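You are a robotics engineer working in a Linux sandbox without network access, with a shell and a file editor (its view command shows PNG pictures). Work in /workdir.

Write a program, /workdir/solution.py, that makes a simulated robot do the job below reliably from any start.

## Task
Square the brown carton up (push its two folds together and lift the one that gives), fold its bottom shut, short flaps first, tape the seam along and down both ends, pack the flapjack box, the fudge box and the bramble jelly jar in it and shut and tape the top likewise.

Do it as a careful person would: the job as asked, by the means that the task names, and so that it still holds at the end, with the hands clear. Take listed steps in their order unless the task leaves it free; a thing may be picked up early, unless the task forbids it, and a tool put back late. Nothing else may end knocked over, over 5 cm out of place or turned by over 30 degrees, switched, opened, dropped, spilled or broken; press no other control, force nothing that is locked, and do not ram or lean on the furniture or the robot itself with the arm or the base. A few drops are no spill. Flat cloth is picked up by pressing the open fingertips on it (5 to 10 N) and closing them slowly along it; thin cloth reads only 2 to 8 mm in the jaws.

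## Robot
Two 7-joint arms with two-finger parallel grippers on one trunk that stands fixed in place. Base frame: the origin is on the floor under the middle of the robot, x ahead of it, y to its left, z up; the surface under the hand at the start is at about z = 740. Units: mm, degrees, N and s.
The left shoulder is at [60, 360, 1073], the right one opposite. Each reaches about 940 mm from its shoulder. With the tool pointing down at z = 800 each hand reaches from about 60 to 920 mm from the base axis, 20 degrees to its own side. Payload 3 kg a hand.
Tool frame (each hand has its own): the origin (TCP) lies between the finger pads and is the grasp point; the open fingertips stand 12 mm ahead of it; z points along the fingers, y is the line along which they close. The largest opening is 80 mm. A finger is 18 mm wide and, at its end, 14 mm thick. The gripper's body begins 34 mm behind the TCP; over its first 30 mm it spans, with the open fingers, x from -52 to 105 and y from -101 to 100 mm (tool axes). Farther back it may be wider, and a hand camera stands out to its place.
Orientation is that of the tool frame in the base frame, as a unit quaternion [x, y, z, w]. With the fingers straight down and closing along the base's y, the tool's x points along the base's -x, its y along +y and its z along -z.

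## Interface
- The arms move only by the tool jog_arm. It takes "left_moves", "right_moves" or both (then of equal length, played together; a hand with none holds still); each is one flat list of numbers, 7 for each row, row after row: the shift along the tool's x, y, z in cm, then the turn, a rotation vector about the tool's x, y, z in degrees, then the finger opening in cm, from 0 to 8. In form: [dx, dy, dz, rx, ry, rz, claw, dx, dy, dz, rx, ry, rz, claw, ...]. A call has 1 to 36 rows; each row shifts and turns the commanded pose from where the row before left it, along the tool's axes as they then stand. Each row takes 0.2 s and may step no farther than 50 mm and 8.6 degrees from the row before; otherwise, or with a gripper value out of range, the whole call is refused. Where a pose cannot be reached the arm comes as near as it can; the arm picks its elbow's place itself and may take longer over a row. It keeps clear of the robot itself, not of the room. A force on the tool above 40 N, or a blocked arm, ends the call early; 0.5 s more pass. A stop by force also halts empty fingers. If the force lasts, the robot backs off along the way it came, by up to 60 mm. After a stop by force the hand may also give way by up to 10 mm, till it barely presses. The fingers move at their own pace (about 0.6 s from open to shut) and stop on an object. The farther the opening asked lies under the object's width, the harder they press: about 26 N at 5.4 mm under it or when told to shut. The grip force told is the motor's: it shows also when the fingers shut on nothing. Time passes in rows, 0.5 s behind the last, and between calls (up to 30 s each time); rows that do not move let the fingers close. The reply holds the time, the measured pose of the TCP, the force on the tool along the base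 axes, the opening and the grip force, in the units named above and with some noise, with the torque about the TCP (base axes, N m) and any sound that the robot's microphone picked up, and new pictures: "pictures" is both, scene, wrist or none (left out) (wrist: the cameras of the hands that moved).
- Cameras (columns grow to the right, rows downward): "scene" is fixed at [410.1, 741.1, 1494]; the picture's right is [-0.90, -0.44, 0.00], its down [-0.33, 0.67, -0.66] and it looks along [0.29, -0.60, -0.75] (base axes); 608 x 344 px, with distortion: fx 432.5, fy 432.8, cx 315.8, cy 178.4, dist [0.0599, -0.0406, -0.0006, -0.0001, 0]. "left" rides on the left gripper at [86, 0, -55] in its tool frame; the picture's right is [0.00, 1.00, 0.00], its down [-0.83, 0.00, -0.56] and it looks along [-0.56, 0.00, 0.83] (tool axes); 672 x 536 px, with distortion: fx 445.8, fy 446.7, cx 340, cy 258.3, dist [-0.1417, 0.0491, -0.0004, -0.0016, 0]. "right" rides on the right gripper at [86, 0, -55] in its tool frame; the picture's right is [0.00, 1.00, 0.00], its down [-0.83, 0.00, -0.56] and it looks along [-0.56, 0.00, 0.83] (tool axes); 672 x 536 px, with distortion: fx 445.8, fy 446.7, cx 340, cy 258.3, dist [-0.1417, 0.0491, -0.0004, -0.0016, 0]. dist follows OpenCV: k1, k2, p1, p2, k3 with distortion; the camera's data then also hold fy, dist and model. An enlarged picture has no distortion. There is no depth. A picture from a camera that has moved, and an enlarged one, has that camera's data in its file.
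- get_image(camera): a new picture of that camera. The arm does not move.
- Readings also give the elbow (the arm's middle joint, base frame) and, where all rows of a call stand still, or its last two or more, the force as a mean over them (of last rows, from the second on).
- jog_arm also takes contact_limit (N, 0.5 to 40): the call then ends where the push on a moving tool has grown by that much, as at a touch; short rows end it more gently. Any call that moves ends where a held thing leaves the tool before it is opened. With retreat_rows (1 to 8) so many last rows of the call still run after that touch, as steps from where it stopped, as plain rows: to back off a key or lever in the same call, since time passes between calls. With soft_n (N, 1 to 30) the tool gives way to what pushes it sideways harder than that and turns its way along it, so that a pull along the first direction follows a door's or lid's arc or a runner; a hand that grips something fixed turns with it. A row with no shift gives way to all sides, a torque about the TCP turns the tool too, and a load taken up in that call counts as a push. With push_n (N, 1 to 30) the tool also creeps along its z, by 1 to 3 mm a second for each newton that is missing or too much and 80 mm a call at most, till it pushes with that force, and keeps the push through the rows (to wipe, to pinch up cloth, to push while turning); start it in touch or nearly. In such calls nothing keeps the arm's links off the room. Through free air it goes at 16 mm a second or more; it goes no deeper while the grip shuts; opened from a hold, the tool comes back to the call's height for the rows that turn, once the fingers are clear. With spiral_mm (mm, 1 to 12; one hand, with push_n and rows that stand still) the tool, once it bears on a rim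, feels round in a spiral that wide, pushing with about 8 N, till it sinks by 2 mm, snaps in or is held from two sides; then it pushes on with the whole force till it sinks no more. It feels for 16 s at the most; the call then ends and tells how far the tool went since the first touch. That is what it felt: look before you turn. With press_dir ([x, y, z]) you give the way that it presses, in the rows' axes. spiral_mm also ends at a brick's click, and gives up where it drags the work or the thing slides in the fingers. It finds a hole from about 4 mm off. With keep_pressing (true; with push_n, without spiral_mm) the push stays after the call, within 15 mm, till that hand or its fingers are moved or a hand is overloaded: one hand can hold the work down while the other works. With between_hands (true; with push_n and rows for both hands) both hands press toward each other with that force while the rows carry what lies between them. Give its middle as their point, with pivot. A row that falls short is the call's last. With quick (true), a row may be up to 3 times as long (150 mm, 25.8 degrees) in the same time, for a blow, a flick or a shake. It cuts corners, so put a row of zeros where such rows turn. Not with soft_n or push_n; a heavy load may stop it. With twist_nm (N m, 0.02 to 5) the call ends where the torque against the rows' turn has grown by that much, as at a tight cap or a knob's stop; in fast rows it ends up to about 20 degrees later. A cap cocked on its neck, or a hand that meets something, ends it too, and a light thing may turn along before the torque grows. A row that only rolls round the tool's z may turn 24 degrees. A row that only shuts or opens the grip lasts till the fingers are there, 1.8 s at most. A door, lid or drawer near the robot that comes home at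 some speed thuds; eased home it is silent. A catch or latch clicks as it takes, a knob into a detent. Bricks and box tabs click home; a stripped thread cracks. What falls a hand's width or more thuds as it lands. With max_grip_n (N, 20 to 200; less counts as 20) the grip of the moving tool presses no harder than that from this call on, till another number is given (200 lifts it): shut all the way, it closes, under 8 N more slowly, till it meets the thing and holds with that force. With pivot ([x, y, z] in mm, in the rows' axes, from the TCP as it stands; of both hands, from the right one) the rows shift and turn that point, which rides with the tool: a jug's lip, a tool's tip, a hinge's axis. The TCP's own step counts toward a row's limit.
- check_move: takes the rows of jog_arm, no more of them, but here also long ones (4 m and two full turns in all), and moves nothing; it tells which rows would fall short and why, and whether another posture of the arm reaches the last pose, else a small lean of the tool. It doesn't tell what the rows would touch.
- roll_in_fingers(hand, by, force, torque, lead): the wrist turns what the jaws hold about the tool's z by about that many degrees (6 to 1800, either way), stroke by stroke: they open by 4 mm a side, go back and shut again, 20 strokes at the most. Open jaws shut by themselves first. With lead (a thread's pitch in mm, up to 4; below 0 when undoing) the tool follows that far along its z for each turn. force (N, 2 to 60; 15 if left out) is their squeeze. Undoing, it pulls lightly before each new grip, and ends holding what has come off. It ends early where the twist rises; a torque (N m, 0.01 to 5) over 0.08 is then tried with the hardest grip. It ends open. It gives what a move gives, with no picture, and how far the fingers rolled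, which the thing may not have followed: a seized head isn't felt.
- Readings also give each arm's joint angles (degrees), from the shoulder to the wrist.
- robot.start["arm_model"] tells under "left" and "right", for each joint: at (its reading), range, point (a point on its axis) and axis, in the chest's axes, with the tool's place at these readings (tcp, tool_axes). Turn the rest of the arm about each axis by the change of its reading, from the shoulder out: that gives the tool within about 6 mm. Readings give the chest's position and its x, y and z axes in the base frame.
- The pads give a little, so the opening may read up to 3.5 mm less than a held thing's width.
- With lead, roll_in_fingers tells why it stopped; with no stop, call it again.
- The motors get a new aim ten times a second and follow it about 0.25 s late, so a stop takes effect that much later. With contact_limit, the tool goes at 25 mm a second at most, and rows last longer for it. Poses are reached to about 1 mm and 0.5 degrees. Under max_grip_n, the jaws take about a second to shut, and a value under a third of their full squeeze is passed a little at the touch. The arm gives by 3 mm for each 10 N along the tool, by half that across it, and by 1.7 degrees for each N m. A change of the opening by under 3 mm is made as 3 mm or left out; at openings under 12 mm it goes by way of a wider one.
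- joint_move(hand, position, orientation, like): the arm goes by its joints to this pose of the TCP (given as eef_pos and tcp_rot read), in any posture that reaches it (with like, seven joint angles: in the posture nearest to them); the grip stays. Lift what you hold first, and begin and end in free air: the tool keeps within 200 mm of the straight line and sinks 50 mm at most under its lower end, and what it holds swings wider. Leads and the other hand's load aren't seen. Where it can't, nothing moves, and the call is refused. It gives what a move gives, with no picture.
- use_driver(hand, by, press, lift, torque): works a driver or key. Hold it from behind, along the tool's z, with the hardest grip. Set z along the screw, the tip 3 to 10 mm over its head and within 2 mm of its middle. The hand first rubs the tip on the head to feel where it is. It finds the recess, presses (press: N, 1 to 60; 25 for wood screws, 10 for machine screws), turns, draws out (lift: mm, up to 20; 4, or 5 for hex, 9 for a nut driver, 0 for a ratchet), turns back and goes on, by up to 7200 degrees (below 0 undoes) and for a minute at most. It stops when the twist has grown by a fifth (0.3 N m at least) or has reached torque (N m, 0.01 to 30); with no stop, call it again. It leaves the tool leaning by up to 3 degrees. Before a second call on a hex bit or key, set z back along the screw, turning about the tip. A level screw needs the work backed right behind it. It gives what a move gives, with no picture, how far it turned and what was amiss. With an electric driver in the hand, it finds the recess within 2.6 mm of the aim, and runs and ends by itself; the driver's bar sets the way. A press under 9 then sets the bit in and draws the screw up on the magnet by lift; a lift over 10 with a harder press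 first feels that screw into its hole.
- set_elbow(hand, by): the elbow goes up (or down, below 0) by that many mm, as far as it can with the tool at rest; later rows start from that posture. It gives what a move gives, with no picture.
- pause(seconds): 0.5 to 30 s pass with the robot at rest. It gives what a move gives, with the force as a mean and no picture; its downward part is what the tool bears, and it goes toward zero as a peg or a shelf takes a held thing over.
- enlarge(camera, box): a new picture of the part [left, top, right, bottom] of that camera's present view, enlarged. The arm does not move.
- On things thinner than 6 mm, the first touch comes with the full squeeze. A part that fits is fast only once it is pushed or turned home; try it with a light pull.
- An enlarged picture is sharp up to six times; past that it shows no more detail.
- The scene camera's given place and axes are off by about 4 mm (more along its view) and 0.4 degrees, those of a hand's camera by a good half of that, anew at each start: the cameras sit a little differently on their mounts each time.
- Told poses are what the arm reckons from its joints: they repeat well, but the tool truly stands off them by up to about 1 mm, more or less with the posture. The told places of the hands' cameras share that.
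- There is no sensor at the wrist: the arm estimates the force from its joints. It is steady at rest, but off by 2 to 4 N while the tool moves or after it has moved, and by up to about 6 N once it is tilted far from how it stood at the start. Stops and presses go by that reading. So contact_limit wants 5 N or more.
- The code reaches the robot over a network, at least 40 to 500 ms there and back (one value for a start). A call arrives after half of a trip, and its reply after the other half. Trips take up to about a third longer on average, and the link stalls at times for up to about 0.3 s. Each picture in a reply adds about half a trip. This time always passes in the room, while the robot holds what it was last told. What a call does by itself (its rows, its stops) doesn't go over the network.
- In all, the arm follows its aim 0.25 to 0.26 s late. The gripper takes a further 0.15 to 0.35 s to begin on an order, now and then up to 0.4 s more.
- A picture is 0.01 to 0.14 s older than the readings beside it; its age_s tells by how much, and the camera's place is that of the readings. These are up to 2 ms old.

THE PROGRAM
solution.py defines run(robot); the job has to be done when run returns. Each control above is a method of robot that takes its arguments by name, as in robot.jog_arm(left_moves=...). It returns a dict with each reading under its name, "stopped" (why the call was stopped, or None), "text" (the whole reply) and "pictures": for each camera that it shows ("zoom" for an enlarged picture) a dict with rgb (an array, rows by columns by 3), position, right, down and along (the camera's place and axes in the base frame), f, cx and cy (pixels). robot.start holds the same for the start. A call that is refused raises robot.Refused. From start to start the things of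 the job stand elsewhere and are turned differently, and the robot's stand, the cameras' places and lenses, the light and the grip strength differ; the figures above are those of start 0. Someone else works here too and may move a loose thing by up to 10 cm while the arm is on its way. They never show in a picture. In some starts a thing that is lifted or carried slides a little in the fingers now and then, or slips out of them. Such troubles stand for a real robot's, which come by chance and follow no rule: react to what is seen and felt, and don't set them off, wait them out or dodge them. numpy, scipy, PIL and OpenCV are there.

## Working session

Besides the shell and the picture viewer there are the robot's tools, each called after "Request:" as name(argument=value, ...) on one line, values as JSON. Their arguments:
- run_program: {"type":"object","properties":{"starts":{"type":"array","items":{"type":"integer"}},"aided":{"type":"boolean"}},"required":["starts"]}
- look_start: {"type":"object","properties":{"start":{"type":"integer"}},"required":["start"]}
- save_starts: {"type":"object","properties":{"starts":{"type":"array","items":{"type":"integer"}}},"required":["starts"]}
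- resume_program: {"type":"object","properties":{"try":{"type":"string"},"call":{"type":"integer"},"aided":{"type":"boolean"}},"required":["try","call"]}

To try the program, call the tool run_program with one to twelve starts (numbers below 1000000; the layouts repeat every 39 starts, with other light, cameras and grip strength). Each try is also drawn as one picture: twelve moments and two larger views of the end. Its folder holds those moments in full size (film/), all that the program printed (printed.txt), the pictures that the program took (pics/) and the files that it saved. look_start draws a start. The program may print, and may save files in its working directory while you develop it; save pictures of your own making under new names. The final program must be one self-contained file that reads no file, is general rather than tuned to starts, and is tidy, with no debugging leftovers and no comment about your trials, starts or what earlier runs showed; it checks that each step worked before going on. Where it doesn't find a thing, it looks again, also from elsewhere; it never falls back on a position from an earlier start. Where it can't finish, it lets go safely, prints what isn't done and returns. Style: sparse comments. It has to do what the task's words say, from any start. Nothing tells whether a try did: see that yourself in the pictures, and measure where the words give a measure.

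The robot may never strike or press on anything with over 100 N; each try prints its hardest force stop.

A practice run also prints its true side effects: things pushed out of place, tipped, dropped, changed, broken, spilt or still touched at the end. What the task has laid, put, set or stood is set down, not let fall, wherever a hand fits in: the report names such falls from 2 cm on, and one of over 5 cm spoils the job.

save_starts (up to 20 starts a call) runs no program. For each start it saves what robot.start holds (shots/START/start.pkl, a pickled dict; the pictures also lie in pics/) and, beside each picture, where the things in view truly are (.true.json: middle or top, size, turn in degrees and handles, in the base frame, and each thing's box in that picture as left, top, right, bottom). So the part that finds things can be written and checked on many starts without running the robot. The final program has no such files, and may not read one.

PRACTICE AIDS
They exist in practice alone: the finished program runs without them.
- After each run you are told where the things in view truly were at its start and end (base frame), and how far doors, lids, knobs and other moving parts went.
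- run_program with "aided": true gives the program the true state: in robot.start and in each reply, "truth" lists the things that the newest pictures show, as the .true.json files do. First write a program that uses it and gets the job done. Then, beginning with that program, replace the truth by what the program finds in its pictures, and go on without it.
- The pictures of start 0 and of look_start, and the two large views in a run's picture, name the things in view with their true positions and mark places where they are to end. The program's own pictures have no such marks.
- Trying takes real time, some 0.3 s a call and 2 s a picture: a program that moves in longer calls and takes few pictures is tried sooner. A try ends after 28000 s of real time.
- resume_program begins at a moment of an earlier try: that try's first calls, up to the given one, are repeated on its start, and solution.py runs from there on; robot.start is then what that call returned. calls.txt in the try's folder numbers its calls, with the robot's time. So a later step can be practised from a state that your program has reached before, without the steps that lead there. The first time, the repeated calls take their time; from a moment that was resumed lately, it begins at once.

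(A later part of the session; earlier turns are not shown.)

```bash
cd /workdir; cat src/35_things.py src/40_vision.py
```

```text
# The things. A thing's pose lies on the board under its middle; its form holds what else is to be found about it.

# The carton: inner half length and half width, half heights of the walls, flap length, card thickness.
LENGTH, WIDTH, LONG_WALL, SHORT_WALL, FLAP, CARD = 115, 80, 50.5, 47, 80, 3.5
# The angles of the long and the short flaps.
OPEN, SPREAD, TUCKED, AJAR, SHUT = (0, 0), (-60, 0), (-60, 64), (44, 70), (90, 90)
BOARD_LEVEL, BOARD_SIZE = 752, (338, 797, 12)


class Thing:
    pose, form, doubt, views = None, (), (), ()
    # For finding it: the colours that tell nothing, the rim round its outline, and the steps of a search.
    neutral, rim, step, yaws = (), 4, 50, (-25, 0, 25)
    slopes, watchers = (25, 45), HANDS

    def parts(self, T, form):
        raise NotImplementedError

    def marks(self, T, form):
        """The parts that show in the thing's colours."""
        return self.parts(T, form)

    def seeds(self, centre, reach):
        xs, ys = (np.arange(-(r // self.step), r // self.step + 1) * self.step for r in reach)
        return [centre @ planar(x, y, a) for x in xs for y in ys for a in self.yaws]

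    def guesses(self, inset):
        """The forms that it may have so far inside the board's edge, each with its doubt; the likeliest first."""
        return [(self.form, self.doubt)]

    def solids(self):
        return [] if self.pose is None else self.parts(self.pose, self.form)


class Board(Thing):
    name, colours, neutral, height, range, rim = 'packing board', ['blue'], ['navy'], 0, 500, 12

    def parts(self, T, form):
        x, y, z = BOARD_SIZE
        return [Box(T, (-x / 2, -y / 2, -z), (x / 2, y / 2, 0))]

    def inset(self, T):
        return np.inf if self.pose is None else (vec(*BOARD_SIZE) / 2 - np.abs(apply(inv(self.pose), T[:3, 3])))[:2].min()


class Flat(Thing):
    """The carton as it comes; its pose is under the crease between the two walls that lie below."""
    name, colours, neutral, height, range, rim = 'flat carton', ['brown'], ['beige'], 0, 450, 24

    def parts(self, T, form):
        x = LONG_WALL + FLAP
        return [Box(T, (-x, -2 * WIDTH, 0), (x, 2 * LENGTH, 2 * CARD))]

    def marks(self, T, form):
        gape = 2 * WIDTH * sin(2)
        panels = [(0, 0, 0, LENGTH, LONG_WALL), (-2 * WIDTH, gape, -2, WIDTH, SHORT_WALL),
                  (-2 * WIDTH, CARD + gape, 0, LENGTH, LONG_WALL), (2 * (LENGTH - WIDTH), CARD + gape, -2, WIDTH, SHORT_WALL)]
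        return [Box(T @ shift(0, y, z) @ turn(X, slope), (-x, inset, 0), (x, 2 * half - inset, CARD))
                for y, z, slope, half, high in panels for x, inset in ((high, 0), (high + FLAP, 3))]


class Carton(Thing):
    """Its form: the shear, then the angles of the flaps that are up (or far, while it lies)."""
    name, colours, neutral, range, slopes, rim = 'carton', ['brown', 'orange'], ['beige'], 400, (48, 35), 12

    def becomes(self, up, down=None, lying=False):
        self.up, self.down, self.lying, self.views = up, down or self.down, lying, ()
        self.height = LENGTH + CARD if lying else LONG_WALL + (CARD if self.down == SHUT else FLAP)
        self.form = (self.form[0] if len(self.form) else 0, *up, *up)
        self.doubt = (4, *[.1 if angle >= 88 else 2 if angle == 0 else 10 for angle in up + up])

    @property
    def frame(self):
        return self.pose @ shift(0, 0, self.height)

    def parts(self, T, form):
        shear, walls, ups, downs = form[0], [], [], []
        T = T @ shift(0, 0, self.height) @ (turn(Y, 90) @ turn(Z, -shear) if self.lying else ORIGIN)
        for k, angle in enumerate(form[1:]):
            side = T @ turn(Z, 180 * (k // 2))
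            if k % 2:
                wall, half, high = side @ planar(LENGTH, 0, shear - 90), WIDTH, SHORT_WALL
            else:
                wall, half, high = side @ shift(-WIDTH * sin(shear), WIDTH * cos(shear), 0), LENGTH, LONG_WALL
            walls.append(Box(wall, (-half, 0, -high), (half, CARD, high)))
            for flaps, end, a in ((ups, wall, angle), (downs, wall @ turn(Y, 180), self.down[k % 2])):
                flaps.append(Box(end @ shift(0, 0, high) @ turn(X, a), (3 - half, 0, 0), (half - 3, CARD, FLAP)))
        return walls + ups + downs

    def solids(self):
        x, y, z = LENGTH + CARD, WIDTH + CARD, LONG_WALL + FLAP
        if self.lying:
            return [Box(self.frame, (-z, -y, -x), (z, y, x))]
        return [Box(self.frame, (-x, -y, -self.height), (x, y, LONG_WALL + CARD))] + super().solids()[4:8]


class Gun(Thing):
    name, colours, height, range, step, watchers = 'tape gun', ['navy'], 29, 320, 25, ['right']

    def parts(self, T, form):
        T = T @ shift(0, 0, self.height)
        return [Can(T @ shift(35, 10, 0), 52.5, -24, 24), Box(T, (-153, -28, -15), (-25, -6, 15)),
                Can(T @ shift(141.5, -50.5, 0), 12, -26, 26)]

    def marks(self, T, form):
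        T = T @ shift(0, 0, self.height)
        return [Can(T @ shift(36, 9.2, 0), 36.8, 24.6, 25.6), Box(T, (-151.5, -27.8, -14.6), (-24.2, -7.9, 14.1))]


class Good(Thing):
    """Its form: its two tilts and how much higher it stands."""
    form, doubt, range, lying = (0, 0, 0), (.1, .1, .1), 260, False
    neutral, step, yaws = ['grey', 'beige'], 30, (-45, 0, 45, 90)

    def __init__(self, name, colour, *size):
        self.name, self.colours, self.size, self.height = name, [colour], vec(*size), size[2] / 2

    def middle(self, T, form):
        return T @ shift(0, 0, self.height + form[2]) @ turn(X, form[0]) @ turn(Y, form[1])

    def parts(self, T, form):
        return [Box(self.middle(T, form), -self.size / 2, self.size / 2)]

    def guesses(self, inset):
        return [((0, 0, 0), self.doubt)] + [((tilt, 0, -3), (10, 10, 5)) for tilt in (-12, 12) if inset < 12]


class Jar(Good):
    """Of a standing jar the lid is sought, of a lying one the jelly too."""
    step = 20

    def lies(self, lying):
        self.lying, self.colours, self.yaws = (True, ['red', 'pink'], Good.yaws) if lying else (False, ['red'], (0,))
        return self

    def parts(self, T, form):
        return [Can(self.middle(T, form), self.size[0] / 2, -self.height, self.height)]

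    def lid(self, T, form):
        return [Can(self.middle(T, form), 24.3, self.height - 11.3, self.height - .6)]

    def marks(self, T, form):
        return [Can(self.middle(T, form), 24.3, 5 - self.height, self.height - .6)] if self.lying else self.lid(T, form)

    def guesses(self, inset):
        z = (self.size[0] / 2 - self.height) * self.lying - BOARD_SIZE[2] * (inset < -8)
        return [((0, 90 * self.lying, z), self.doubt)]

# Sight. A colour is the logarithm of red and of blue over green.
COLOURS = {'blue': [(-.22, .16)], 'navy': [(-.44, .41)], 'grey': [(-.02, .02)], 'beige': [(.08, -.13)], 'brown': [(.19, -.28)],
           'orange': [(.38, -.62)], 'green': [(-.42, -.27)], 'pink': [(.35, .16)], 'red': [(.8, -.03), (.45, -.03)]}
BORDER, SHRINK, EDGE_DOUBT = 24, 4, 3
Edges = collections.namedtuple('Edges', 'view rows pixels scale sought')


class Fit(collections.namedtuple('Fit', 'pose form spread share count')):
    """Beside the result: how uncertain its place is, and what share and number of outline points lie on edges."""

    @property
    def sure(self):
        return self.spread < 4 and self.share > .25 and self.count > 20


class Camera:
    """What is learnt about a camera: its colour cast, and its shift and turn on its mount."""

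    def __init__(self):
        self.cast, self.slip = np.zeros(2, np.float32), np.zeros(6)


class View:
    def __init__(self, picture, camera, hidden):
        height, width = picture['rgb'].shape[:2]
        K = np.array([[picture['f'], 0, picture['cx']], [0, picture.get('fy', picture['f']), picture['cy']], [0, 0, 1]])
        self.camera, self.size = camera, (width + 2 * BORDER, height + 2 * BORDER)
        self.focus, self.centre = K.diagonal()[:2], K[:2, 2] + BORDER
        self.pose = pose(picture['position'], np.column_stack([picture[axis] for axis in ('right', 'down', 'along')]))
        maps = cv2.initUndistortRectifyMap(K, vec(*picture.get('dist', [0] * 5)), None, K + BORDER * np.outer(X + Y, Z), self.size, cv2.CV_32FC1)
        rgb = cv2.GaussianBlur(cv2.remap(picture['rgb'].astype(np.float32), *maps, cv2.INTER_LINEAR), (0, 0), 1) + 4
        self.chroma = np.log(rgb[..., ::2] / rgb[..., 1:2])
        clear = ((np.abs(maps[0] - width / 2) < width / 2 - 4) & (np.abs(maps[1] - height / 2) < height / 2 - 4)).astype(np.uint8)
        self.clear = clear & ~cv2.dilate(self.shadow(hidden), np.ones((13, 13), np.uint8))
        self.weight = self.clear * np.clip(rgb.max(2) / 20 - .5, 0, 1)

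    def project(self, P, slip=None):
        """The pixels and the depths of the points."""
        slip = self.camera.slip if slip is None else slip
        T = self.pose @ pose(slip[:3], cv2.Rodrigues(np.radians(slip[3:]))[0])
        P = (P - T[:3, 3]) @ T[:3, :3]
        return P[..., :2] / np.maximum(P[..., 2:], 1) * self.focus + self.centre, P[..., 2]

    def hulls(self, clouds):
        """For each cloud of points its number, the numbers of the points round its outline, and their pixels."""
        for k, (pixels, depth) in enumerate(zip(*self.project(clouds))):
            ahead = np.flatnonzero(depth > 15)
            if len(ahead) > 2:
                ring = ahead[cv2.convexHull(pixels[ahead].astype(np.float32), returnPoints=False)[:, 0]]
                yield k, ring, pixels[ring]

    def shadow(self, solids):
        mask = np.zeros(self.size[::-1], np.uint8)
        for _, _, hull in self.hulls(wires(solids)):
            cv2.fillConvexPoly(mask, np.int32(16 * hull), 1, shift=4)
        return mask

    def evidence(self, colours, neutral=()):
        """1 where one of the colours shows, -1 where another does, 0 where a neutral one or nothing does."""
        red, blue = cv2.split(self.chroma - self.camera.cast)

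        def nearest(names):
            return np.sqrt(np.min([(red - r) ** 2 + (blue - b) ** 2 for name in names for r, b in COLOURS[name]], 0))

        own, other = nearest(colours), nearest(set(COLOURS) - {*colours, *neutral})
        between = nearest(neutral) if neutral else np.inf
        lead = np.maximum(np.minimum(other, between) - own, 0) - np.maximum(np.minimum(own, between) - other, 0)
        return np.float32(np.clip(lead / .08, -1, 1) * self.weight)


def balance(views, thing):
    """Sets the cameras' casts so that the thing has its colour."""
    for camera in {view.camera for view in views}:
        seen = np.vstack([view.chroma[view.shadow(thing.solids()) * view.evidence(thing.colours, thing.neutral) > 0]
                          for view in views if view.camera is camera])
        if len(seen) > 1000:
            camera.cast = np.float32(np.median(seen, 0) - COLOURS[thing.colours[0]][0])


def wires(solids):
    return np.reshape([solid.wire() for solid in solids], (-1, 84, 3))


class Finder:
    """Finds one thing in some views."""

    def __init__(self, thing, views, covers=()):
        self.thing, self.views = thing, views
        self.maps = [view.evidence(thing.colours, thing.neutral) * (1 - view.shadow(covers)) for view in views]
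        self.small = [cv2.resize(m, None, fx=1 / SHRINK, fy=1 / SHRINK, interpolation=cv2.INTER_AREA) for m in self.maps]

    def score(self, clouds):
        """How well the thing's colour fills the outline and keeps out of a rim round it, and how much of it is inside."""
        score = inside = 0
        for view, small in zip(self.views, self.small):
            hulls = [np.int32(16 * (hull + .5) / SHRINK - 8) for _, _, hull in view.hulls(clouds)]
            canvas, own = np.zeros(small.shape, np.uint8), np.maximum(small, 0)
            cv2.polylines(canvas, hulls, True, 2, self.thing.rim, shift=4)
            for hull in hulls:
                cv2.fillConvexPoly(canvas, hull, 1, shift=4)
            score += np.vdot(canvas == 1, small) - 2 * np.vdot(canvas == 2, own)
            inside += np.vdot(canvas == 1, own)
        return score, inside

    def search(self, seeds, form, step, tries=2):
        """Climbs from the best of the seeds to the best pose. Gives its score and the pose."""
        clouds, found = wires(self.thing.marks(ORIGIN, form)), []
        moves = np.array([(cos(a), sin(a), 0) for a in range(0, 360, 60)] + [Z, -Z]) * (1, 1, 50 / np.abs(clouds).max())

        def rate(poses):
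            return np.array([self.score(apply(T, clouds)) for T in poses])

        ratings = rate(seeds)
        for k in np.unique(np.argsort(-ratings, 0)[:tries]):
            score, T, stride = ratings[k, 0], seeds[k], step / 2
            for _ in range(40):
                near = [T @ planar(*stride * move) for move in moves]
                scores = rate(near)[:, 0]
                score, T, stride = (scores.max(), near[scores.argmax()], stride) if scores.max() > score else (score, T, stride / 2)
                if stride < 2:
                    break
            found.append((score, T))
        return max(found, key=lambda f: f[0])

    def find(self, seeds, board):
        """The best fit of the thing near one of the seeds, or None if it does not show."""
        thing, best = self.thing, None
        start = self.search(seeds, thing.guesses(np.inf)[0][0], thing.step)[1]
        for form, doubt in thing.guesses(board.inset(start)):
            score, T = self.search([start @ turn(Z, a) for a in thing.yaws], form, thing.step / 2, 1)
            found, = fit([(self, T, form, doubt)])
            if score > 0 and found.sure and (not best or found.count > 1.15 * best.count):
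                best = found
        return best

    def edges(self, T, form, reach):
        """For each view: points of the outline (as mixtures of wire points), and the edges that show across it there."""
        marks, across = self.thing.marks(T, form), np.arange(-reach - 4, reach + 5)
        clouds = wires(marks)
        for view, evidence in zip(self.views, self.maps):
            rows = [(k, i, j, t, *unit((b - a)[::-1] * (1, -1))) for k, ring, hull in view.hulls(clouds)
                    for i, j, a, b in zip(ring, np.roll(ring, -1), hull, np.roll(hull, -1, 0))
                    for n in [round(np.linalg.norm(clouds[k, i] - clouds[k, j]) / 4)] for t in (np.arange(n) + .5) / max(n, 1)]
            rows = np.reshape(rows, (-1, 6))
            pixels, depth = view.project(mixed(clouds, rows))
            lines = np.float32(pixels[:, None] + across[:, None] * rows[:, None, 4:])

            def along(image):
                return cv2.remap(image, lines, None, cv2.INTER_LINEAR)

            shown = along(view.clear).all(1) & (along(view.shadow(marks))[:, reach + 6] == 0) if len(rows) else []
            if not np.any(shown):
                continue
            rows, pixels, depth, lines = rows[shown], pixels[shown], depth[shown], lines[shown]
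            runs, chroma = cv2.blur(along(evidence), (3, 1)), along(view.chroma)
            inside, outside = runs[:, 1:-7], runs[:, 7:-1]
            change = np.linalg.norm(chroma[:, 2:] - chroma[:, :-2], axis=2)
            strength = change[:, 3:-3] * (inside - outside) * (inside > -.3)
            n, k = np.arange(len(rows)), strength.argmax(1)
            a, b, c = (change[n, k + d] for d in (2, 3, 4))
            offset = k - reach + np.clip((c - a) / np.maximum(2 * (2 * b - a - c), 1e-6), -1, 1)
            seen = strength[n, k] > .07
            yield Edges(view, rows[seen], (pixels + offset[:, None] * rows[:, 4:])[seen], depth[seen] / view.focus[0], len(rows))


def mixed(clouds, rows):
    k, i, j = rows[:, :3].T.astype(int)
    return clouds[k, i] + rows[:, 3:4] * (clouds[k, j] - clouds[k, i])


def fit(guesses, leeway=30, cameras=(), reaches=(12, 7, 4, 3)):
    """Lays the things' outlines on the edges that show, from a guess (finder, pose, form, doubt) for each;
    the slips of the cameras that are given are found along with them."""
    priors = [vec(leeway, leeway, leeway / 2, *doubt) for *_, doubt in guesses] + [vec(1.5, 1.5, 1.5, .17, .17, .17)] * len(cameras)
    cuts, prior = np.cumsum([len(p) for p in priors])[:-1], np.concatenate(priors)

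    def states(x):
        return [(T @ planar(*p[:3]), np.add(form, p[3:])) for (_, T, form, _), p in zip(guesses, np.split(x * prior, cuts))]

    def misses(x):
        slips, out = dict(zip(cameras, np.split(x * prior, cuts)[len(guesses):])), []
        for (finder, *_), state, group in zip(guesses, states(x), edges):
            clouds = wires(finder.thing.marks(*state))
            out.append(np.concatenate([[]] + [
                ((e.view.project(mixed(clouds, e.rows), slips.get(e.view.camera))[0] - e.pixels) * e.rows[:, 4:]).sum(1) * e.scale for e in group]))
        return out

    x = np.zeros(len(prior))
    for reach in reaches:
        edges = [list(finder.edges(*state, reach)) for (finder, *_), state in zip(guesses, states(x))]
        r, first = np.concatenate(misses(x)), x
        J = np.column_stack([np.concatenate(misses(x + 1e-3 * e)) - r for e in np.eye(len(x))]) / 1e-3
        for _ in range(8):
            weights = 1 / (1 + ((r + J @ (x - first)) / (.3 * reach)) ** 2) / EDGE_DOUBT ** 2
            H = J.T @ (weights[:, None] * J) + np.eye(len(x))
            x = np.linalg.solve(H, J.T @ (weights * (J @ first - r)))
        for camera, slip in zip(cameras, np.split(x * prior, cuts)[len(guesses):]):
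            camera.slip = slip
    spreads = np.split(np.sqrt(inv(H).diagonal()) * prior, cuts)
    return [Fit(*state, spread[:2].max(), (np.abs(r) < 1.5).sum() / max(1, sum(e.sought for e in group)), (np.abs(r) < 1.5).sum())
            for state, spread, r, group in zip(states(x), spreads, misses(x), edges)]


class Eyes:
    """Takes pictures and keeps the things' poses up to date from them."""

    def __init__(self, bot, board):
        self.bot, self.board, self.cameras = bot, board, collections.defaultdict(Camera)

    def view(self, name, reply=None):
        bot = self.bot
        picture = (reply or bot.call('get_image', camera=name))['pictures'][name]
        if name in HANDS:
            hidden = [part.moved(bot.measured(name)) for part in hand_parts(bot.width(name))[3:] + bot.load[name]]
        else:
            hidden = [Box(shift(x, y, z), [-r] * 3, [r] * 3) for h in HANDS for x, y, z, r in bot.arm[h].balls(bot.joints(h))[0]]
        return View(picture, self.cameras[name], hidden)

    def find(self, thing, views, centre, reach, covers=()):
        """Searches round the centre. True if the thing shows there. What `covers` holds might be taken for a lying jar."""
        looks = [copy.copy(thing).lies(lying) for lying in (False, True)] if isinstance(thing, Jar) else [thing]
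        fits = [Finder(look, views, covers if k else ()).find(look.seeds(centre, reach), self.board) for k, look in enumerate(looks)]
        k = np.argmax([found.share - .2 * k if found else -1 for k, found in enumerate(fits)])
        self.bot.note('find', thing.name, [found and '%.1f %.2f %d' % found[2:] for found in fits])
        if fits[k]:
            thing.pose, thing.form, thing.views = fits[k].pose, fits[k].form, views
            if isinstance(thing, Jar) and thing.lies(k).lying:
                thing.pose = max(thing.pose, thing.pose @ planar(4, 0, 180), key=lambda T: sum(
                    np.vdot(view.shadow(thing.lid(T, thing.form)), view.evidence(['red'])) for view in views))
        return bool(fits[k])

    def unmoved(self, thing, views):
        """Whether the views show the thing where it is thought to be; a small thing's pose is refined by them."""
        finder, T = Finder(thing, views), thing.pose
        doubt = thing.guesses(self.board.inset(T))[-1][1]
        here, = fit([(finder, T, thing.form, doubt)], leeway=3)
        other, = fit([(finder, finder.search(thing.seeds(T, (60, 60)), thing.form, thing.step)[1], thing.form, doubt)], leeway=10)
        self.bot.note('confirm', thing.name, '%.1f' % apart(here.pose, T), '%.1f %.2f %d' % here[2:], '%.1f %d' % (apart(other.pose, T), other.count))
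        near, far = (apart(found.pose, T, 0 if isinstance(thing, Jar) else 1) for found in (here, other))
        if not here.sure or near > 9 or (other.count > 1.15 * here.count and far > 9):
            return False
        if thing.views and isinstance(thing, (Good, Gun)):
            thing.pose, thing.form = fit([(Finder(thing, [*thing.views, *views]), T, thing.form, doubt)], reaches=(7, 5, 4))[0][:2]
        return True

    def shows(self, good, view):
        """Whether the good's colour shows round its place."""
        near = view.shadow([Can(good.middle(good.pose, good.form), 60, -good.height, good.height)])
        self.bot.note('shows', int((near * view.evidence(good.colours, good.neutral) > .5).sum()), int((near * view.clear).sum()))
        return (near * view.evidence(good.colours, good.neutral) > .5).sum() > 200 or (near * view.clear).sum() < 5000

    def changed(self, carton, before):
        """Whether the carton shows better as it should be now than as it was, or with any one flap as it was."""
        rivals = [(before, before.form)] if before.lying != carton.lying else [
            (carton, np.where(np.arange(5) == k, before.form, carton.form))
            for k in range(1, 5) if abs(before.up[1 - k % 2] - carton.up[1 - k % 2]) > 30]
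        now, *others = (Finder(thing, carton.views).search([carton.pose], form, 12)[0] for thing, form in [(carton, carton.form), *rivals])
        self.bot.note('changed', ii(carton.form), ii(np.subtract(others, now)))
        return max(others, default=0) < now + 150

    def taped(self, carton):
        """For the seam and the two ends: whether the strip shows there, or None where no view tells."""
        end, top, verdicts = LENGTH + CARD, LONG_WALL + CARD, []
        lines = [(np.linspace((20 - end, 0, top), (end - 20, 0, top), 20), Z)]
        lines += [(np.linspace((side * end, 0, top - 6), (side * end, 0, top - 28), 8), side * X) for side in (-1, 1)]
        for line, normal in lines:
            points, gains = apply(carton.frame, line + vec(-45, -9, 9, 45)[:, None, None] * Y), []
            for view in carton.views:
                pixels = np.float32(view.project(points)[0])
                clear, chroma = (cv2.remap(image, pixels, None, cv2.INTER_LINEAR) for image in (view.clear, view.chroma))
                if unit(view.pose[:3, 3] - points.mean((0, 1))) @ carton.frame[:3, :3] @ normal > .15 and clear.mean() > .9:
                    warmth = chroma[..., 0] - chroma[..., 1]
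                    gains.append(np.percentile(warmth[1:3].min(0) - warmth[::3].mean(0), 20))
            self.bot.note('strip', ['%.2f' % g for g in gains])
            verdicts.append(max(gains) > .08 if gains else None)
        return verdicts
```

```bash
cd /workdir; sed -n 1,360p src/50_job.py
```

```text
# Fingers down, camera to the hand's own side.
OUTWARD = {h: facing(-Z, SIDE[h] * Y) for h in HANDS}
# From the fingertips' edge on the side away from the camera, and on its side, to the TCP.
FROM_EDGE, FROM_CAMERA_EDGE = shift(9, 0, -12), shift(-9, 0, -12)
CARRY_LEVEL = BOARD_LEVEL + 260
PITCHES = [(-65,), (-80,), (-48,)]
OPEN_TIPS, SHUT_TIPS = [(-9, 0, 12), (9, 0, 12)], corners((-9, -14, 12), (9, 14, 12))

# The tape gun: its roller from its pose, and the hand from the roller.
ROLLER, ROLLER_RADIUS = shift(141.5, -50.5, Gun.height), 12
GRIP = shift(-186, 33.5, 5) @ turn(Y, 196)
GUN_BALLS = [(*apply(inv(ROLLER @ GRIP), (x, y, Gun.height)), r)
             for x, y, r in ((35, 10, 58), (133, -45, 30), (95, -30, 35), (-135, -17, 20))]


def leaning(h, angle):
    """Fingers down and inward, the wrist leaning to the hand's own side."""
    return turn(X, -SIDE[h] * angle) @ OUTWARD[h]


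def viewing(target, bearing, slope, distance):
    """The hand whose camera sees the target from that bearing, `slope` degrees off the vertical."""
    return shift(target) @ turn(Z, bearing) @ turn(Y, slope) @ shift(0, 0, distance) @ turn(X, 180) @ turn(Y, 34) @ shift(-86, 0, 55)


def on_flap(frame, h, angle, r, gap, R, tips=OPEN_TIPS, half=WIDTH, wall=LONG_WALL, inside=False):
    """The hand, turned like R, with its tips on the flap of its own side, r from the crease."""
    along, normal = vec(0, -SIDE[h] * sin(angle), cos(angle)), vec(0, SIDE[h] * cos(angle), sin(angle))
    point = vec(0, SIDE[h] * half, wall) + r * along + (-gap if inside else gap + CARD) * normal
    tips, normal = apply(R, tips), -normal if inside else normal
    return frame @ shift(point - tips.mean(0) - normal * ((tips - tips.mean(0)) @ normal).min()) @ R


def both(make, *values):
    return {h: [make(h, *np.atleast_1d(v)) for v in values] for h in HANDS}


def part(plan, first, last=None):
    return {h: path[first:last] for h, path in plan.items()}


def in_turns(legs):
    """One plan from legs that the hands make one after the other."""
    plan = {h: [next(path[0] for hand, path in legs if hand == h)] for h in HANDS[::-1]}
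    for hand, path in legs:
        for h in HANDS:
            plan[h] += path if h == hand else plan[h][-1:] * len(path)
    return plan


def squaring_plan(flat, goal, inward, stretch):
    """The right hand is a stop at its fold. The left lifts the other fold and takes it past square.
    The hands in `inward` begin leaning over the carton, clear of what stands beside it; `stretch` tilts the left for reach."""
    def fold(h, angle, squeeze=0, lift=0):
        frame = blend(flat, goal @ shift(0, WIDTH, 0), np.interp(angle, [6, 70], [0, 1])) @ shift(0, 0, lift)
        first = -20 * (h in inward)
        if h == 'right':
            lean = np.interp(angle, [13, 33, 86], [first, 0, 36])
            y = -2 * WIDTH - CARD * sin(angle) + squeeze + min(lean, 0) / 10
            return frame @ shift(0, y, 2 + 18 * sin(max(lean, 0))) @ leaning(h, lean) @ FROM_EDGE
        # The near finger pushes the fold; the far one steps on to the upper wall and takes over.
        lean = np.interp(angle, [6, 28], [first, 0])
        tilt = np.interp(angle, [54, 68, 78, 86, 110], [stretch, 15, 15, 7.5, 0])
        depth = np.interp(angle, [13, 54, 64, 78, 86, 110, 132], [5 - 7 * sin(stretch), 5, 9, 9, 12, 3, 2])
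        yaw = np.interp(angle, [68, 78], [0, -20])
        y, z = 2 * LENGTH * cos(angle) + CARD * sin(min(angle, 90)) - lean / 10, 2 * CARD + 2 * LENGTH * sin(angle)
        return frame @ shift(-30, y - squeeze, z - depth) @ turn(Z, yaw) @ turn(Y, -tilt) @ leaning(h, lean) @ shift(9, 30, -12)

    steps = [(0, 10), (6, 10), (13, 6), (28, 3), (42, 2), (54, 2), (61, 1), (68, 1), (73, 1), (78, 1), 86]
    plan = both(fold, (0, -7, 110), (0, -7, 20), (0, -7), *steps)
    plan['left'] += [fold('left', a) for a in (93, 101, 110, 118, 125, 132)]
    plan['left'] += [fold('left', *a) for a in ((90, -2, 12), (88, -30, 30), (88, -130, 60))]
    plan['right'] += [fold('right', 86, -15, 10), fold('right', 86, -120, 230)]
    return plan


def tipping_path(carton, here, there, h, pitch):
    """Level fingers squeeze the long walls and tip the carton away by 90 degrees."""
    ends = [LONG_WALL + (CARD if flaps == SHUT else FLAP) for flaps in (carton.down, carton.up)]
    hull = corners((-LENGTH - CARD, 0, -ends[0]), (LENGTH + CARD, 0, ends[1]))
    start, x, z = (90, -30, 20) if carton.lying else (0, -60, 30)

    def hold(t, lift, gap, up=0):
        height = lift - apply(turn(Y, start + 90 * t), hull)[:, 2].min()
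        return (blend(here, there, t) @ shift(0, 0, height + up) @ turn(Y, 90 * t) @ shift(x, SIDE[h] * (WIDTH + CARD + gap), z)
                @ turn(Y, pitch) @ leaning(h, 77) @ turn(Z, 180) @ FROM_CAMERA_EDGE)

    turning = [(t, 8, -6) for t in np.linspace(0, 1, 10)]
    return [hold(*a) for a in ((0, 0, 50, 150), (0, 0, 22), (0, 0, -6), *turning, (1, 0, -6), (1, 0, 8), (1, 0, 30, 25), (1, 0, 50, 150))]


def sliding_path(carton, there, h, pitch, camera_up):
    R = turn(Y, pitch) @ (leaning(h, 55) @ turn(Z, 180) @ FROM_CAMERA_EDGE if camera_up else leaning(h, 45) @ FROM_EDGE)
    return [blend(carton.pose, there, t) @ shift(0, SIDE[h] * (WIDTH + CARD + gap), carton.height + 15 + up) @ R
            for t, gap, up in ((0, 60, 100), (0, 18, 0), (0, -2, 0), (.5, -2, 0), (1, -2, 0), (1, 15, 0), (1, 60, 100))]


def spreading_plan(frame):
    def press(h, angle, gap=0, lift=0):
        return shift(0, 0, lift) @ on_flap(frame, h, -angle, 58, gap, leaning(h, 18), inside=True)

    return both(press, (0, 14, 110), (0, 14), *range(0, 106, 15), 80, 60, 40, (30, 10, 90))


def short_flaps_plan(frame):
    def press(h, angle, gap=0, lift=0):
        R = turn(Z, -76) @ leaning(h, 22) @ turn(Z, 180)
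        r = np.interp(angle, [0, 45, 90, 120], [64, 52, 42, 48])
        return shift(0, 0, lift) @ on_flap(frame @ turn(Z, 90), h, angle, r, gap, R, SHUT_TIPS, LENGTH, SHORT_WALL)

    return both(press, (0, 18, 60), (0, 18), *np.linspace(0, 120, 11), 100, 80, 60, 30, (0, 18, 60))


def long_flaps_plan(frame):
    def press(h, angle, gap=0, lift=0):
        lean = np.interp(angle, [-20, 0, 30, 60], [-8, 0, 28, 42])
        if angle > 0:
            return shift(0, 0, lift) @ on_flap(frame, h, angle, np.interp(angle, [30, 90], [68, 54]), gap, leaning(h, lean))
        # A push under a splayed flap would lift the carton, so the fingers' sides take its edge.
        edge = vec(0, SIDE[h] * (WIDTH + gap - FLAP * sin(angle) + CARD * cos(angle)), LONG_WALL + FLAP * cos(angle) + lift)
        return frame @ shift(edge) @ leaning(h, lean) @ shift(9, 0, np.interp(angle, [-70, 0], [1, 9]))

    return both(press, (-75, 22, 110), (-75, 22), *range(-75, 76, 15), 95, 75, 60, 45, (30, 8), (30, 70, 70))


def pinning_legs(frame):
    """The left fingers keep the short flaps down till the first long flap is over them."""
    pins = [frame @ shift(0, 60, SHORT_WALL + CARD + 12 + z) @ OUTWARD['left'] for z in (80, 50, -21)]
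    return [('left', pins), ('right', long_flaps_plan(frame)['right'][:-5]), ('left', pins[::-1])]


def taping_legs(frame):
    """The strip starts on the far wall and ends on the near one. The left hand keeps the carton down."""
    end, top = LENGTH + CARD + ROLLER_RADIUS, LONG_WALL + CARD + ROLLER_RADIUS

    def roller(*steps):
        return 'right', [frame @ shift(x, 0, z) @ turn(Y, -tilt) @ facing(-Y, -Z) @ GRIP for x, z, tilt in steps]

    def astride(z, y=0):
        return frame @ shift(-65, y, LONG_WALL + CARD + z) @ turn(Y, -25) @ facing(-Z, -X) @ FROM_CAMERA_EDGE

    def beside(z, y=58):
        return frame @ shift(-10, y, LONG_WALL + CARD + z) @ leaning('left', 40) @ FROM_CAMERA_EDGE

    return {'above': ('left', [astride(95), astride(60)]),
            'hold': ('left', [astride(-6)]),
            'come': roller((end + 30, 150, -20), (end + 14, 6, -37)),
            'far': roller((end - 7, 4, -37)),
            'up': roller((end - 7, 46, -37)),
            'over': roller((end, 57, -34), (end + 1, top + 4, -24), (end - 15, top + 4, -5), (end - 16, top - 5, -3)),
            'begin': roller((45, top - 5, 3)),
            'aside': ('left', [astride(45), astride(60, 110), beside(45, 110), beside(15)]),
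            'steady': ('left', [beside(-6)]),
            'along': roller((0, top - 5, 10), (30 - end, top - 5, 20), (14 - end, top - 5, 28)),
            'round': roller((-4 - end, top - 3, 50), (-5 - end, 45, 74)),
            'near': roller((6 - end, 45, 74)),
            'down': roller((6 - end, 4, 74)),
            'cut': roller((4 - end, 4, 55), (2 - end, 4, 39)),
            'off': roller((-20 - end, 8, 39)),
            'let go': ('left', [beside(15), beside(110, 150)]),
            'leave': roller((-25 - end, 110, 20))}


def picking_path(good, hold):
    T = good.middle(good.pose, good.form) @ hold
    return [raised(T @ shift(0, 0, -60), CARRY_LEVEL - 60), T @ shift(0, 0, -40), T, shift(0, 0, 50) @ T, raised(T, CARRY_LEVEL)]


class Job:
    def __init__(self, robot):
        self.bot = Bot(robot)
        self.board, self.flat, self.carton, self.gun = Board(), Flat(), Carton(), Gun()
        self.goods = [Good('flapjack box', 'green', 115, 50, 40), Good('fudge box', 'pink', 85, 48, 36),
                      Jar('bramble jelly jar', 'red', 52, 52, 63).lies(False)]
        self.about = [self.flat, self.gun, *self.goods]
        self.eyes, self.work, self.held = Eyes(self.bot, self.board), None, None

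    def furniture(self):
        B = self.board.pose
        return [Box(B, (-355, -2000, -800), (2000, -443, 2000)), Box(B, (-2000, -2000, -800), (2000, -620, 2000)),
                Box(B, (-200, -450, -800), (900, 460, 0)), Box(B, (-1500, 470, -800), (20, 2000, 28)),
                Box(B, (-440, 590, 0), (-120, 920, 180)), Box(B, (480, -500, 0), (900, 500, 850)),
                Box(ORIGIN, (-185, -485, 0), (215, 485, 745)), Box(ORIGIN, (-180, -30, 0), (-118, 30, 2000))]

    def solids(self, *but):
        leaflet = Box(self.board.pose @ shift(203, 0, -12) @ turn(Y, -55), (0, -100, -200), (325, 450, 0))
        return [leaflet] + [solid for thing in self.about if thing not in but for solid in thing.solids()]

    def ease(self, plan, opening, *but):
        return self.bot.ease(plan, dict.fromkeys(HANDS, opening), self.furniture(), self.solids(*but))

    def pairings(self, path, styles, opening, *but):
        """Each hand has its own best styles of a path. Gives how well the best pair goes, and pairs to try."""
        ranks = []
        for h in HANDS:
            scores = []
            for style in styles:
                scores.append(self.ease({h: path(h, *style)}, opening, *but))
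                if scores[-1] > .75:
                    break
            ranks.append((max(scores), [styles[i] for i in np.argsort(scores)[::-1][:2]]))
        return min(score for score, _ in ranks), list(itertools.product(*[best for _, best in ranks]))

    def ready(self, plans, opening=None, thing=None, moves=False, again=True):
        grip = opening if isinstance(opening, dict) else dict.fromkeys(HANDS if opening is not None else (), opening)
        own = thing.solids() if thing else []
        try:
            return self.bot.ready(plans, grip, self.furniture(), self.solids(thing), *(((), own) if moves else (own, ())))
        except NoWay:
            if not again:
                raise
        self.rest(*HANDS)
        return self.ready(plans, opening, thing, moves, False)

    def rest(self, *hands):
        for h in hands:
            spots = [self.board.pose @ shift(v, SIDE[h] * 290, 330) for v in range(-420, 61, 120)]
            spots.sort(key=lambda T: abs(np.linalg.norm(T[:3, 3] - self.bot.arm[h].shoulder) - 420))
            self.ready([{h: [T @ turn(Z, a) @ facing(-Z, -X)]} for T in spots[:3] for a in (0, -SIDE[h] * 60)], again=False)

    def view_of(self, h, target, bearings, slopes, distance):
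        """The view of a hand's camera from the first of these places that it gets to, as a list that may be empty."""
        try:
            self.ready([{h: [viewing(target, bearing, slope, distance)]} for bearing in bearings for slope in slopes], 80)
        except NoWay:
            return []
        return [self.eyes.view(h)]

    def views_of(self, thing, number, target=None):
        """Another number gives other views."""
        target, views = thing.pose[:3, 3] + thing.height * Z if target is None else target, []
        for h in thing.watchers:
            if not self.bot.load[h] and not (views and isinstance(thing, Good)):
                bearings = np.roll([125, 160, 90, 195, 60], -number) * SIDE[h] + yaw_of(self.board.pose)
                views += self.view_of(h, target, bearings, thing.slopes, thing.range * (1 + .1 * number))
        return views

    def find(self, thing, views, centre, reach):
        covers = [solid for good in self.goods[:2] if good in self.about for solid in good.solids()]
        return bool(views) and self.eyes.find(thing, views, centre, reach, covers)

    def sees(self, thing):
        views = []
        for number in range(3):
            views += self.views_of(thing, number)
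            if self.find(thing, views, thing.pose, [120 + 60 * number] * 2):
                return True
        return False

    def locate(self, thing):
        if not self.sees(thing):
            raise Trouble('the %s is not to be seen' % thing.name)

    def confirm(self, thing):
        """Looks from where the hands are."""
        hands = [h for h in HANDS if apart(self.bot.aim[h], thing.pose, 0) < 300 and (h == 'left' or self.gun in self.about)]
        return not hands or self.eyes.unmoved(thing, [self.eyes.view(h) for h in hands])

    def expect(self, fault, *state):
        """Looks whether the carton has come into this state."""
        carton, before = self.carton, copy.copy(self.carton)
        carton.becomes(*state)
        if not (self.sees(carton) and self.eyes.changed(carton, before)):
            carton.becomes(before.up, before.down, before.lying)
            raise Trouble(fault)

    def find_board(self):
        """The flat carton is found first; it tells the cameras' casts and where to seek the board."""
        bot, eyes, flat = self.bot, self.eyes, self.flat
        views, scene = [eyes.view(h, bot.robot.start) for h in HANDS], eyes.view('scene', bot.robot.start)
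        seeds = [planar(x, y, yaw, BOARD_LEVEL) for x in range(350, 900, 80) for y in range(-700, 700, 80) for yaw in range(-60, 61, 30)]
        for twist in (40, -80, 40, None):
            found = Finder(flat, views).find(seeds, self.board)
            if found:
                break
            if twist is None:
                raise Trouble('the flat carton is not to be seen')
            bot.move({h: [shift(0, 0, 30) @ bot.aim[h] @ turn(Z, twist)] for h in HANDS})
            views += [eyes.view(h) for h in HANDS]
        flat.pose = found.pose
        balance(views + [scene], flat)
        self.board.pose = Finder(self.board, views + [scene], flat.solids()).search(self.board.seeds(flat.pose, (100, 200)), (), 50)[1]
        return views

    def survey(self):
        """Finds everything, and from several views of board and carton how the hands' cameras sit."""
        board, flat = self.board, self.flat
        first, views = self.find_board(), []
        for h in HANDS:
            bearings = vec(125, 160, 90, 195, 60) * SIDE[h] + yaw_of(board.pose)
            for target, order, distance in ((flat.pose[:3, 3], 0, 450), (flat.pose[:3, 3], 2, 450), (apply(board.pose, 300 * SIDE[h] * Y), 1, 380)):
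                views += self.view_of(h, target, np.roll(bearings, -order), flat.slopes, distance)
        balance(first + views, board)
        if not self.find(flat, views, flat.pose, (120, 120)):
            self.locate(flat)
        finder = Finder(board, first + views, flat.solids())
        guesses = [(finder, finder.search([board.pose], (), 30)[1], (), ()), (Finder(flat, flat.views), flat.pose, (), ())]
        fits = fit(guesses, cameras=[self.eyes.cameras[h] for h in HANDS], reaches=(12, 8, 5, 4, 3))
        if not fits[0].sure:
            raise Trouble('the packing board is not to be seen')
        board.pose, flat.pose = (found.pose for found in fits)
        self.note('survey %.2f %.2f' % (fits[0].share, fits[1].share))
        for thing in self.about[1:]:
            for v, u in ((0, 300), (0, -300), (100, 380), (0, 0), (None, None)):
                if self.find(thing, views, board.pose, (240, 500)):
                    break
                if u is None:
                    raise Trouble('the %s is not to be seen' % thing.name)
                views = views[-6:] + self.views_of(thing, 2, apply(board.pose, (v, u, 0)))

    def approach(self, thing, make, opening, options=((),), moves=False, lead=0):
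        """Goes to the start of the plan that `make` gives for one of the options, and `lead` steps on,
        and looks from there whether the thing is still in its place."""
        doubted = None
        for _ in range(4):
            plans = [make(*option) for option in options]
            k = self.ready(plans, opening, thing, moves)
            if lead:
                self.bot.move(part(plans[k], 1, 1 + lead), step=30)
            if (doubted is not None and apart(doubted, thing.pose, 1) < 4) or self.confirm(thing):
                return make(*options[k])
            if lead:
                self.bot.move(part(plans[k], 0, 1))
            doubted = thing.pose
            self.locate(thing)
        raise Trouble('the %s does not stay in its place' % thing.name)

    def approach_both(self, path, styles, opening):
        options = self.pairings(path, styles, opening, self.carton)[1]
        return self.approach(self.carton, lambda *pair: {h: path(h, *s) for h, s in zip(HANDS, pair)}, opening, options, True)

    def working_eases(self, place):
        bottom, top = (place @ shift(0, 0, LONG_WALL + z) for z in (FLAP, CARD))
        yield self.ease(in_turns(taping_legs(top).values()), 22, *self.about)
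        yield self.ease(in_turns(taping_legs(bottom).values()), 22, self.flat, self.gun)
        for lying in (False, True):
            sample = Carton()
            sample.becomes(SHUT, OPEN, lying)
            yield self.pairings(partial(tipping_path, sample, place, place), PITCHES, 40, self.flat)[0]
        for frame in (bottom, top):
            yield self.ease(in_turns(pinning_legs(frame)), 80, self.flat)
            yield 3 * self.ease(short_flaps_plan(frame), 0, self.flat)

    def choose_station(self):
        """The place on the board where both arms can do all the work on the carton."""
        board, best = self.board.pose, 0
        likely = board @ planar(np.interp(np.linalg.norm(board[:2, 3]), [590, 690], [-35, -82]), 10, -22 - 1.55 * yaw_of(board))
        places = [board @ planar(v, u, yaw) for v in (-35, -60, -82, -104) for u in (10, -20, 40, 75) for yaw in range(-36, 61, 6)]
        for count, place in enumerate(sorted(places, key=partial(apart, likely))):
            score = 1
            for ease in self.working_eases(place):
                score = min(score, ease)
                if score <= best:
                    break
            else:
                best, self.work = score, place
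                self.bot.note('station', ii(apply(inv(board), place[:3, 3])), round(yaw_of(inv(board) @ place)), count, '%.2f' % best)
            if best > max(.1, .65 - count / 120):
                return
```

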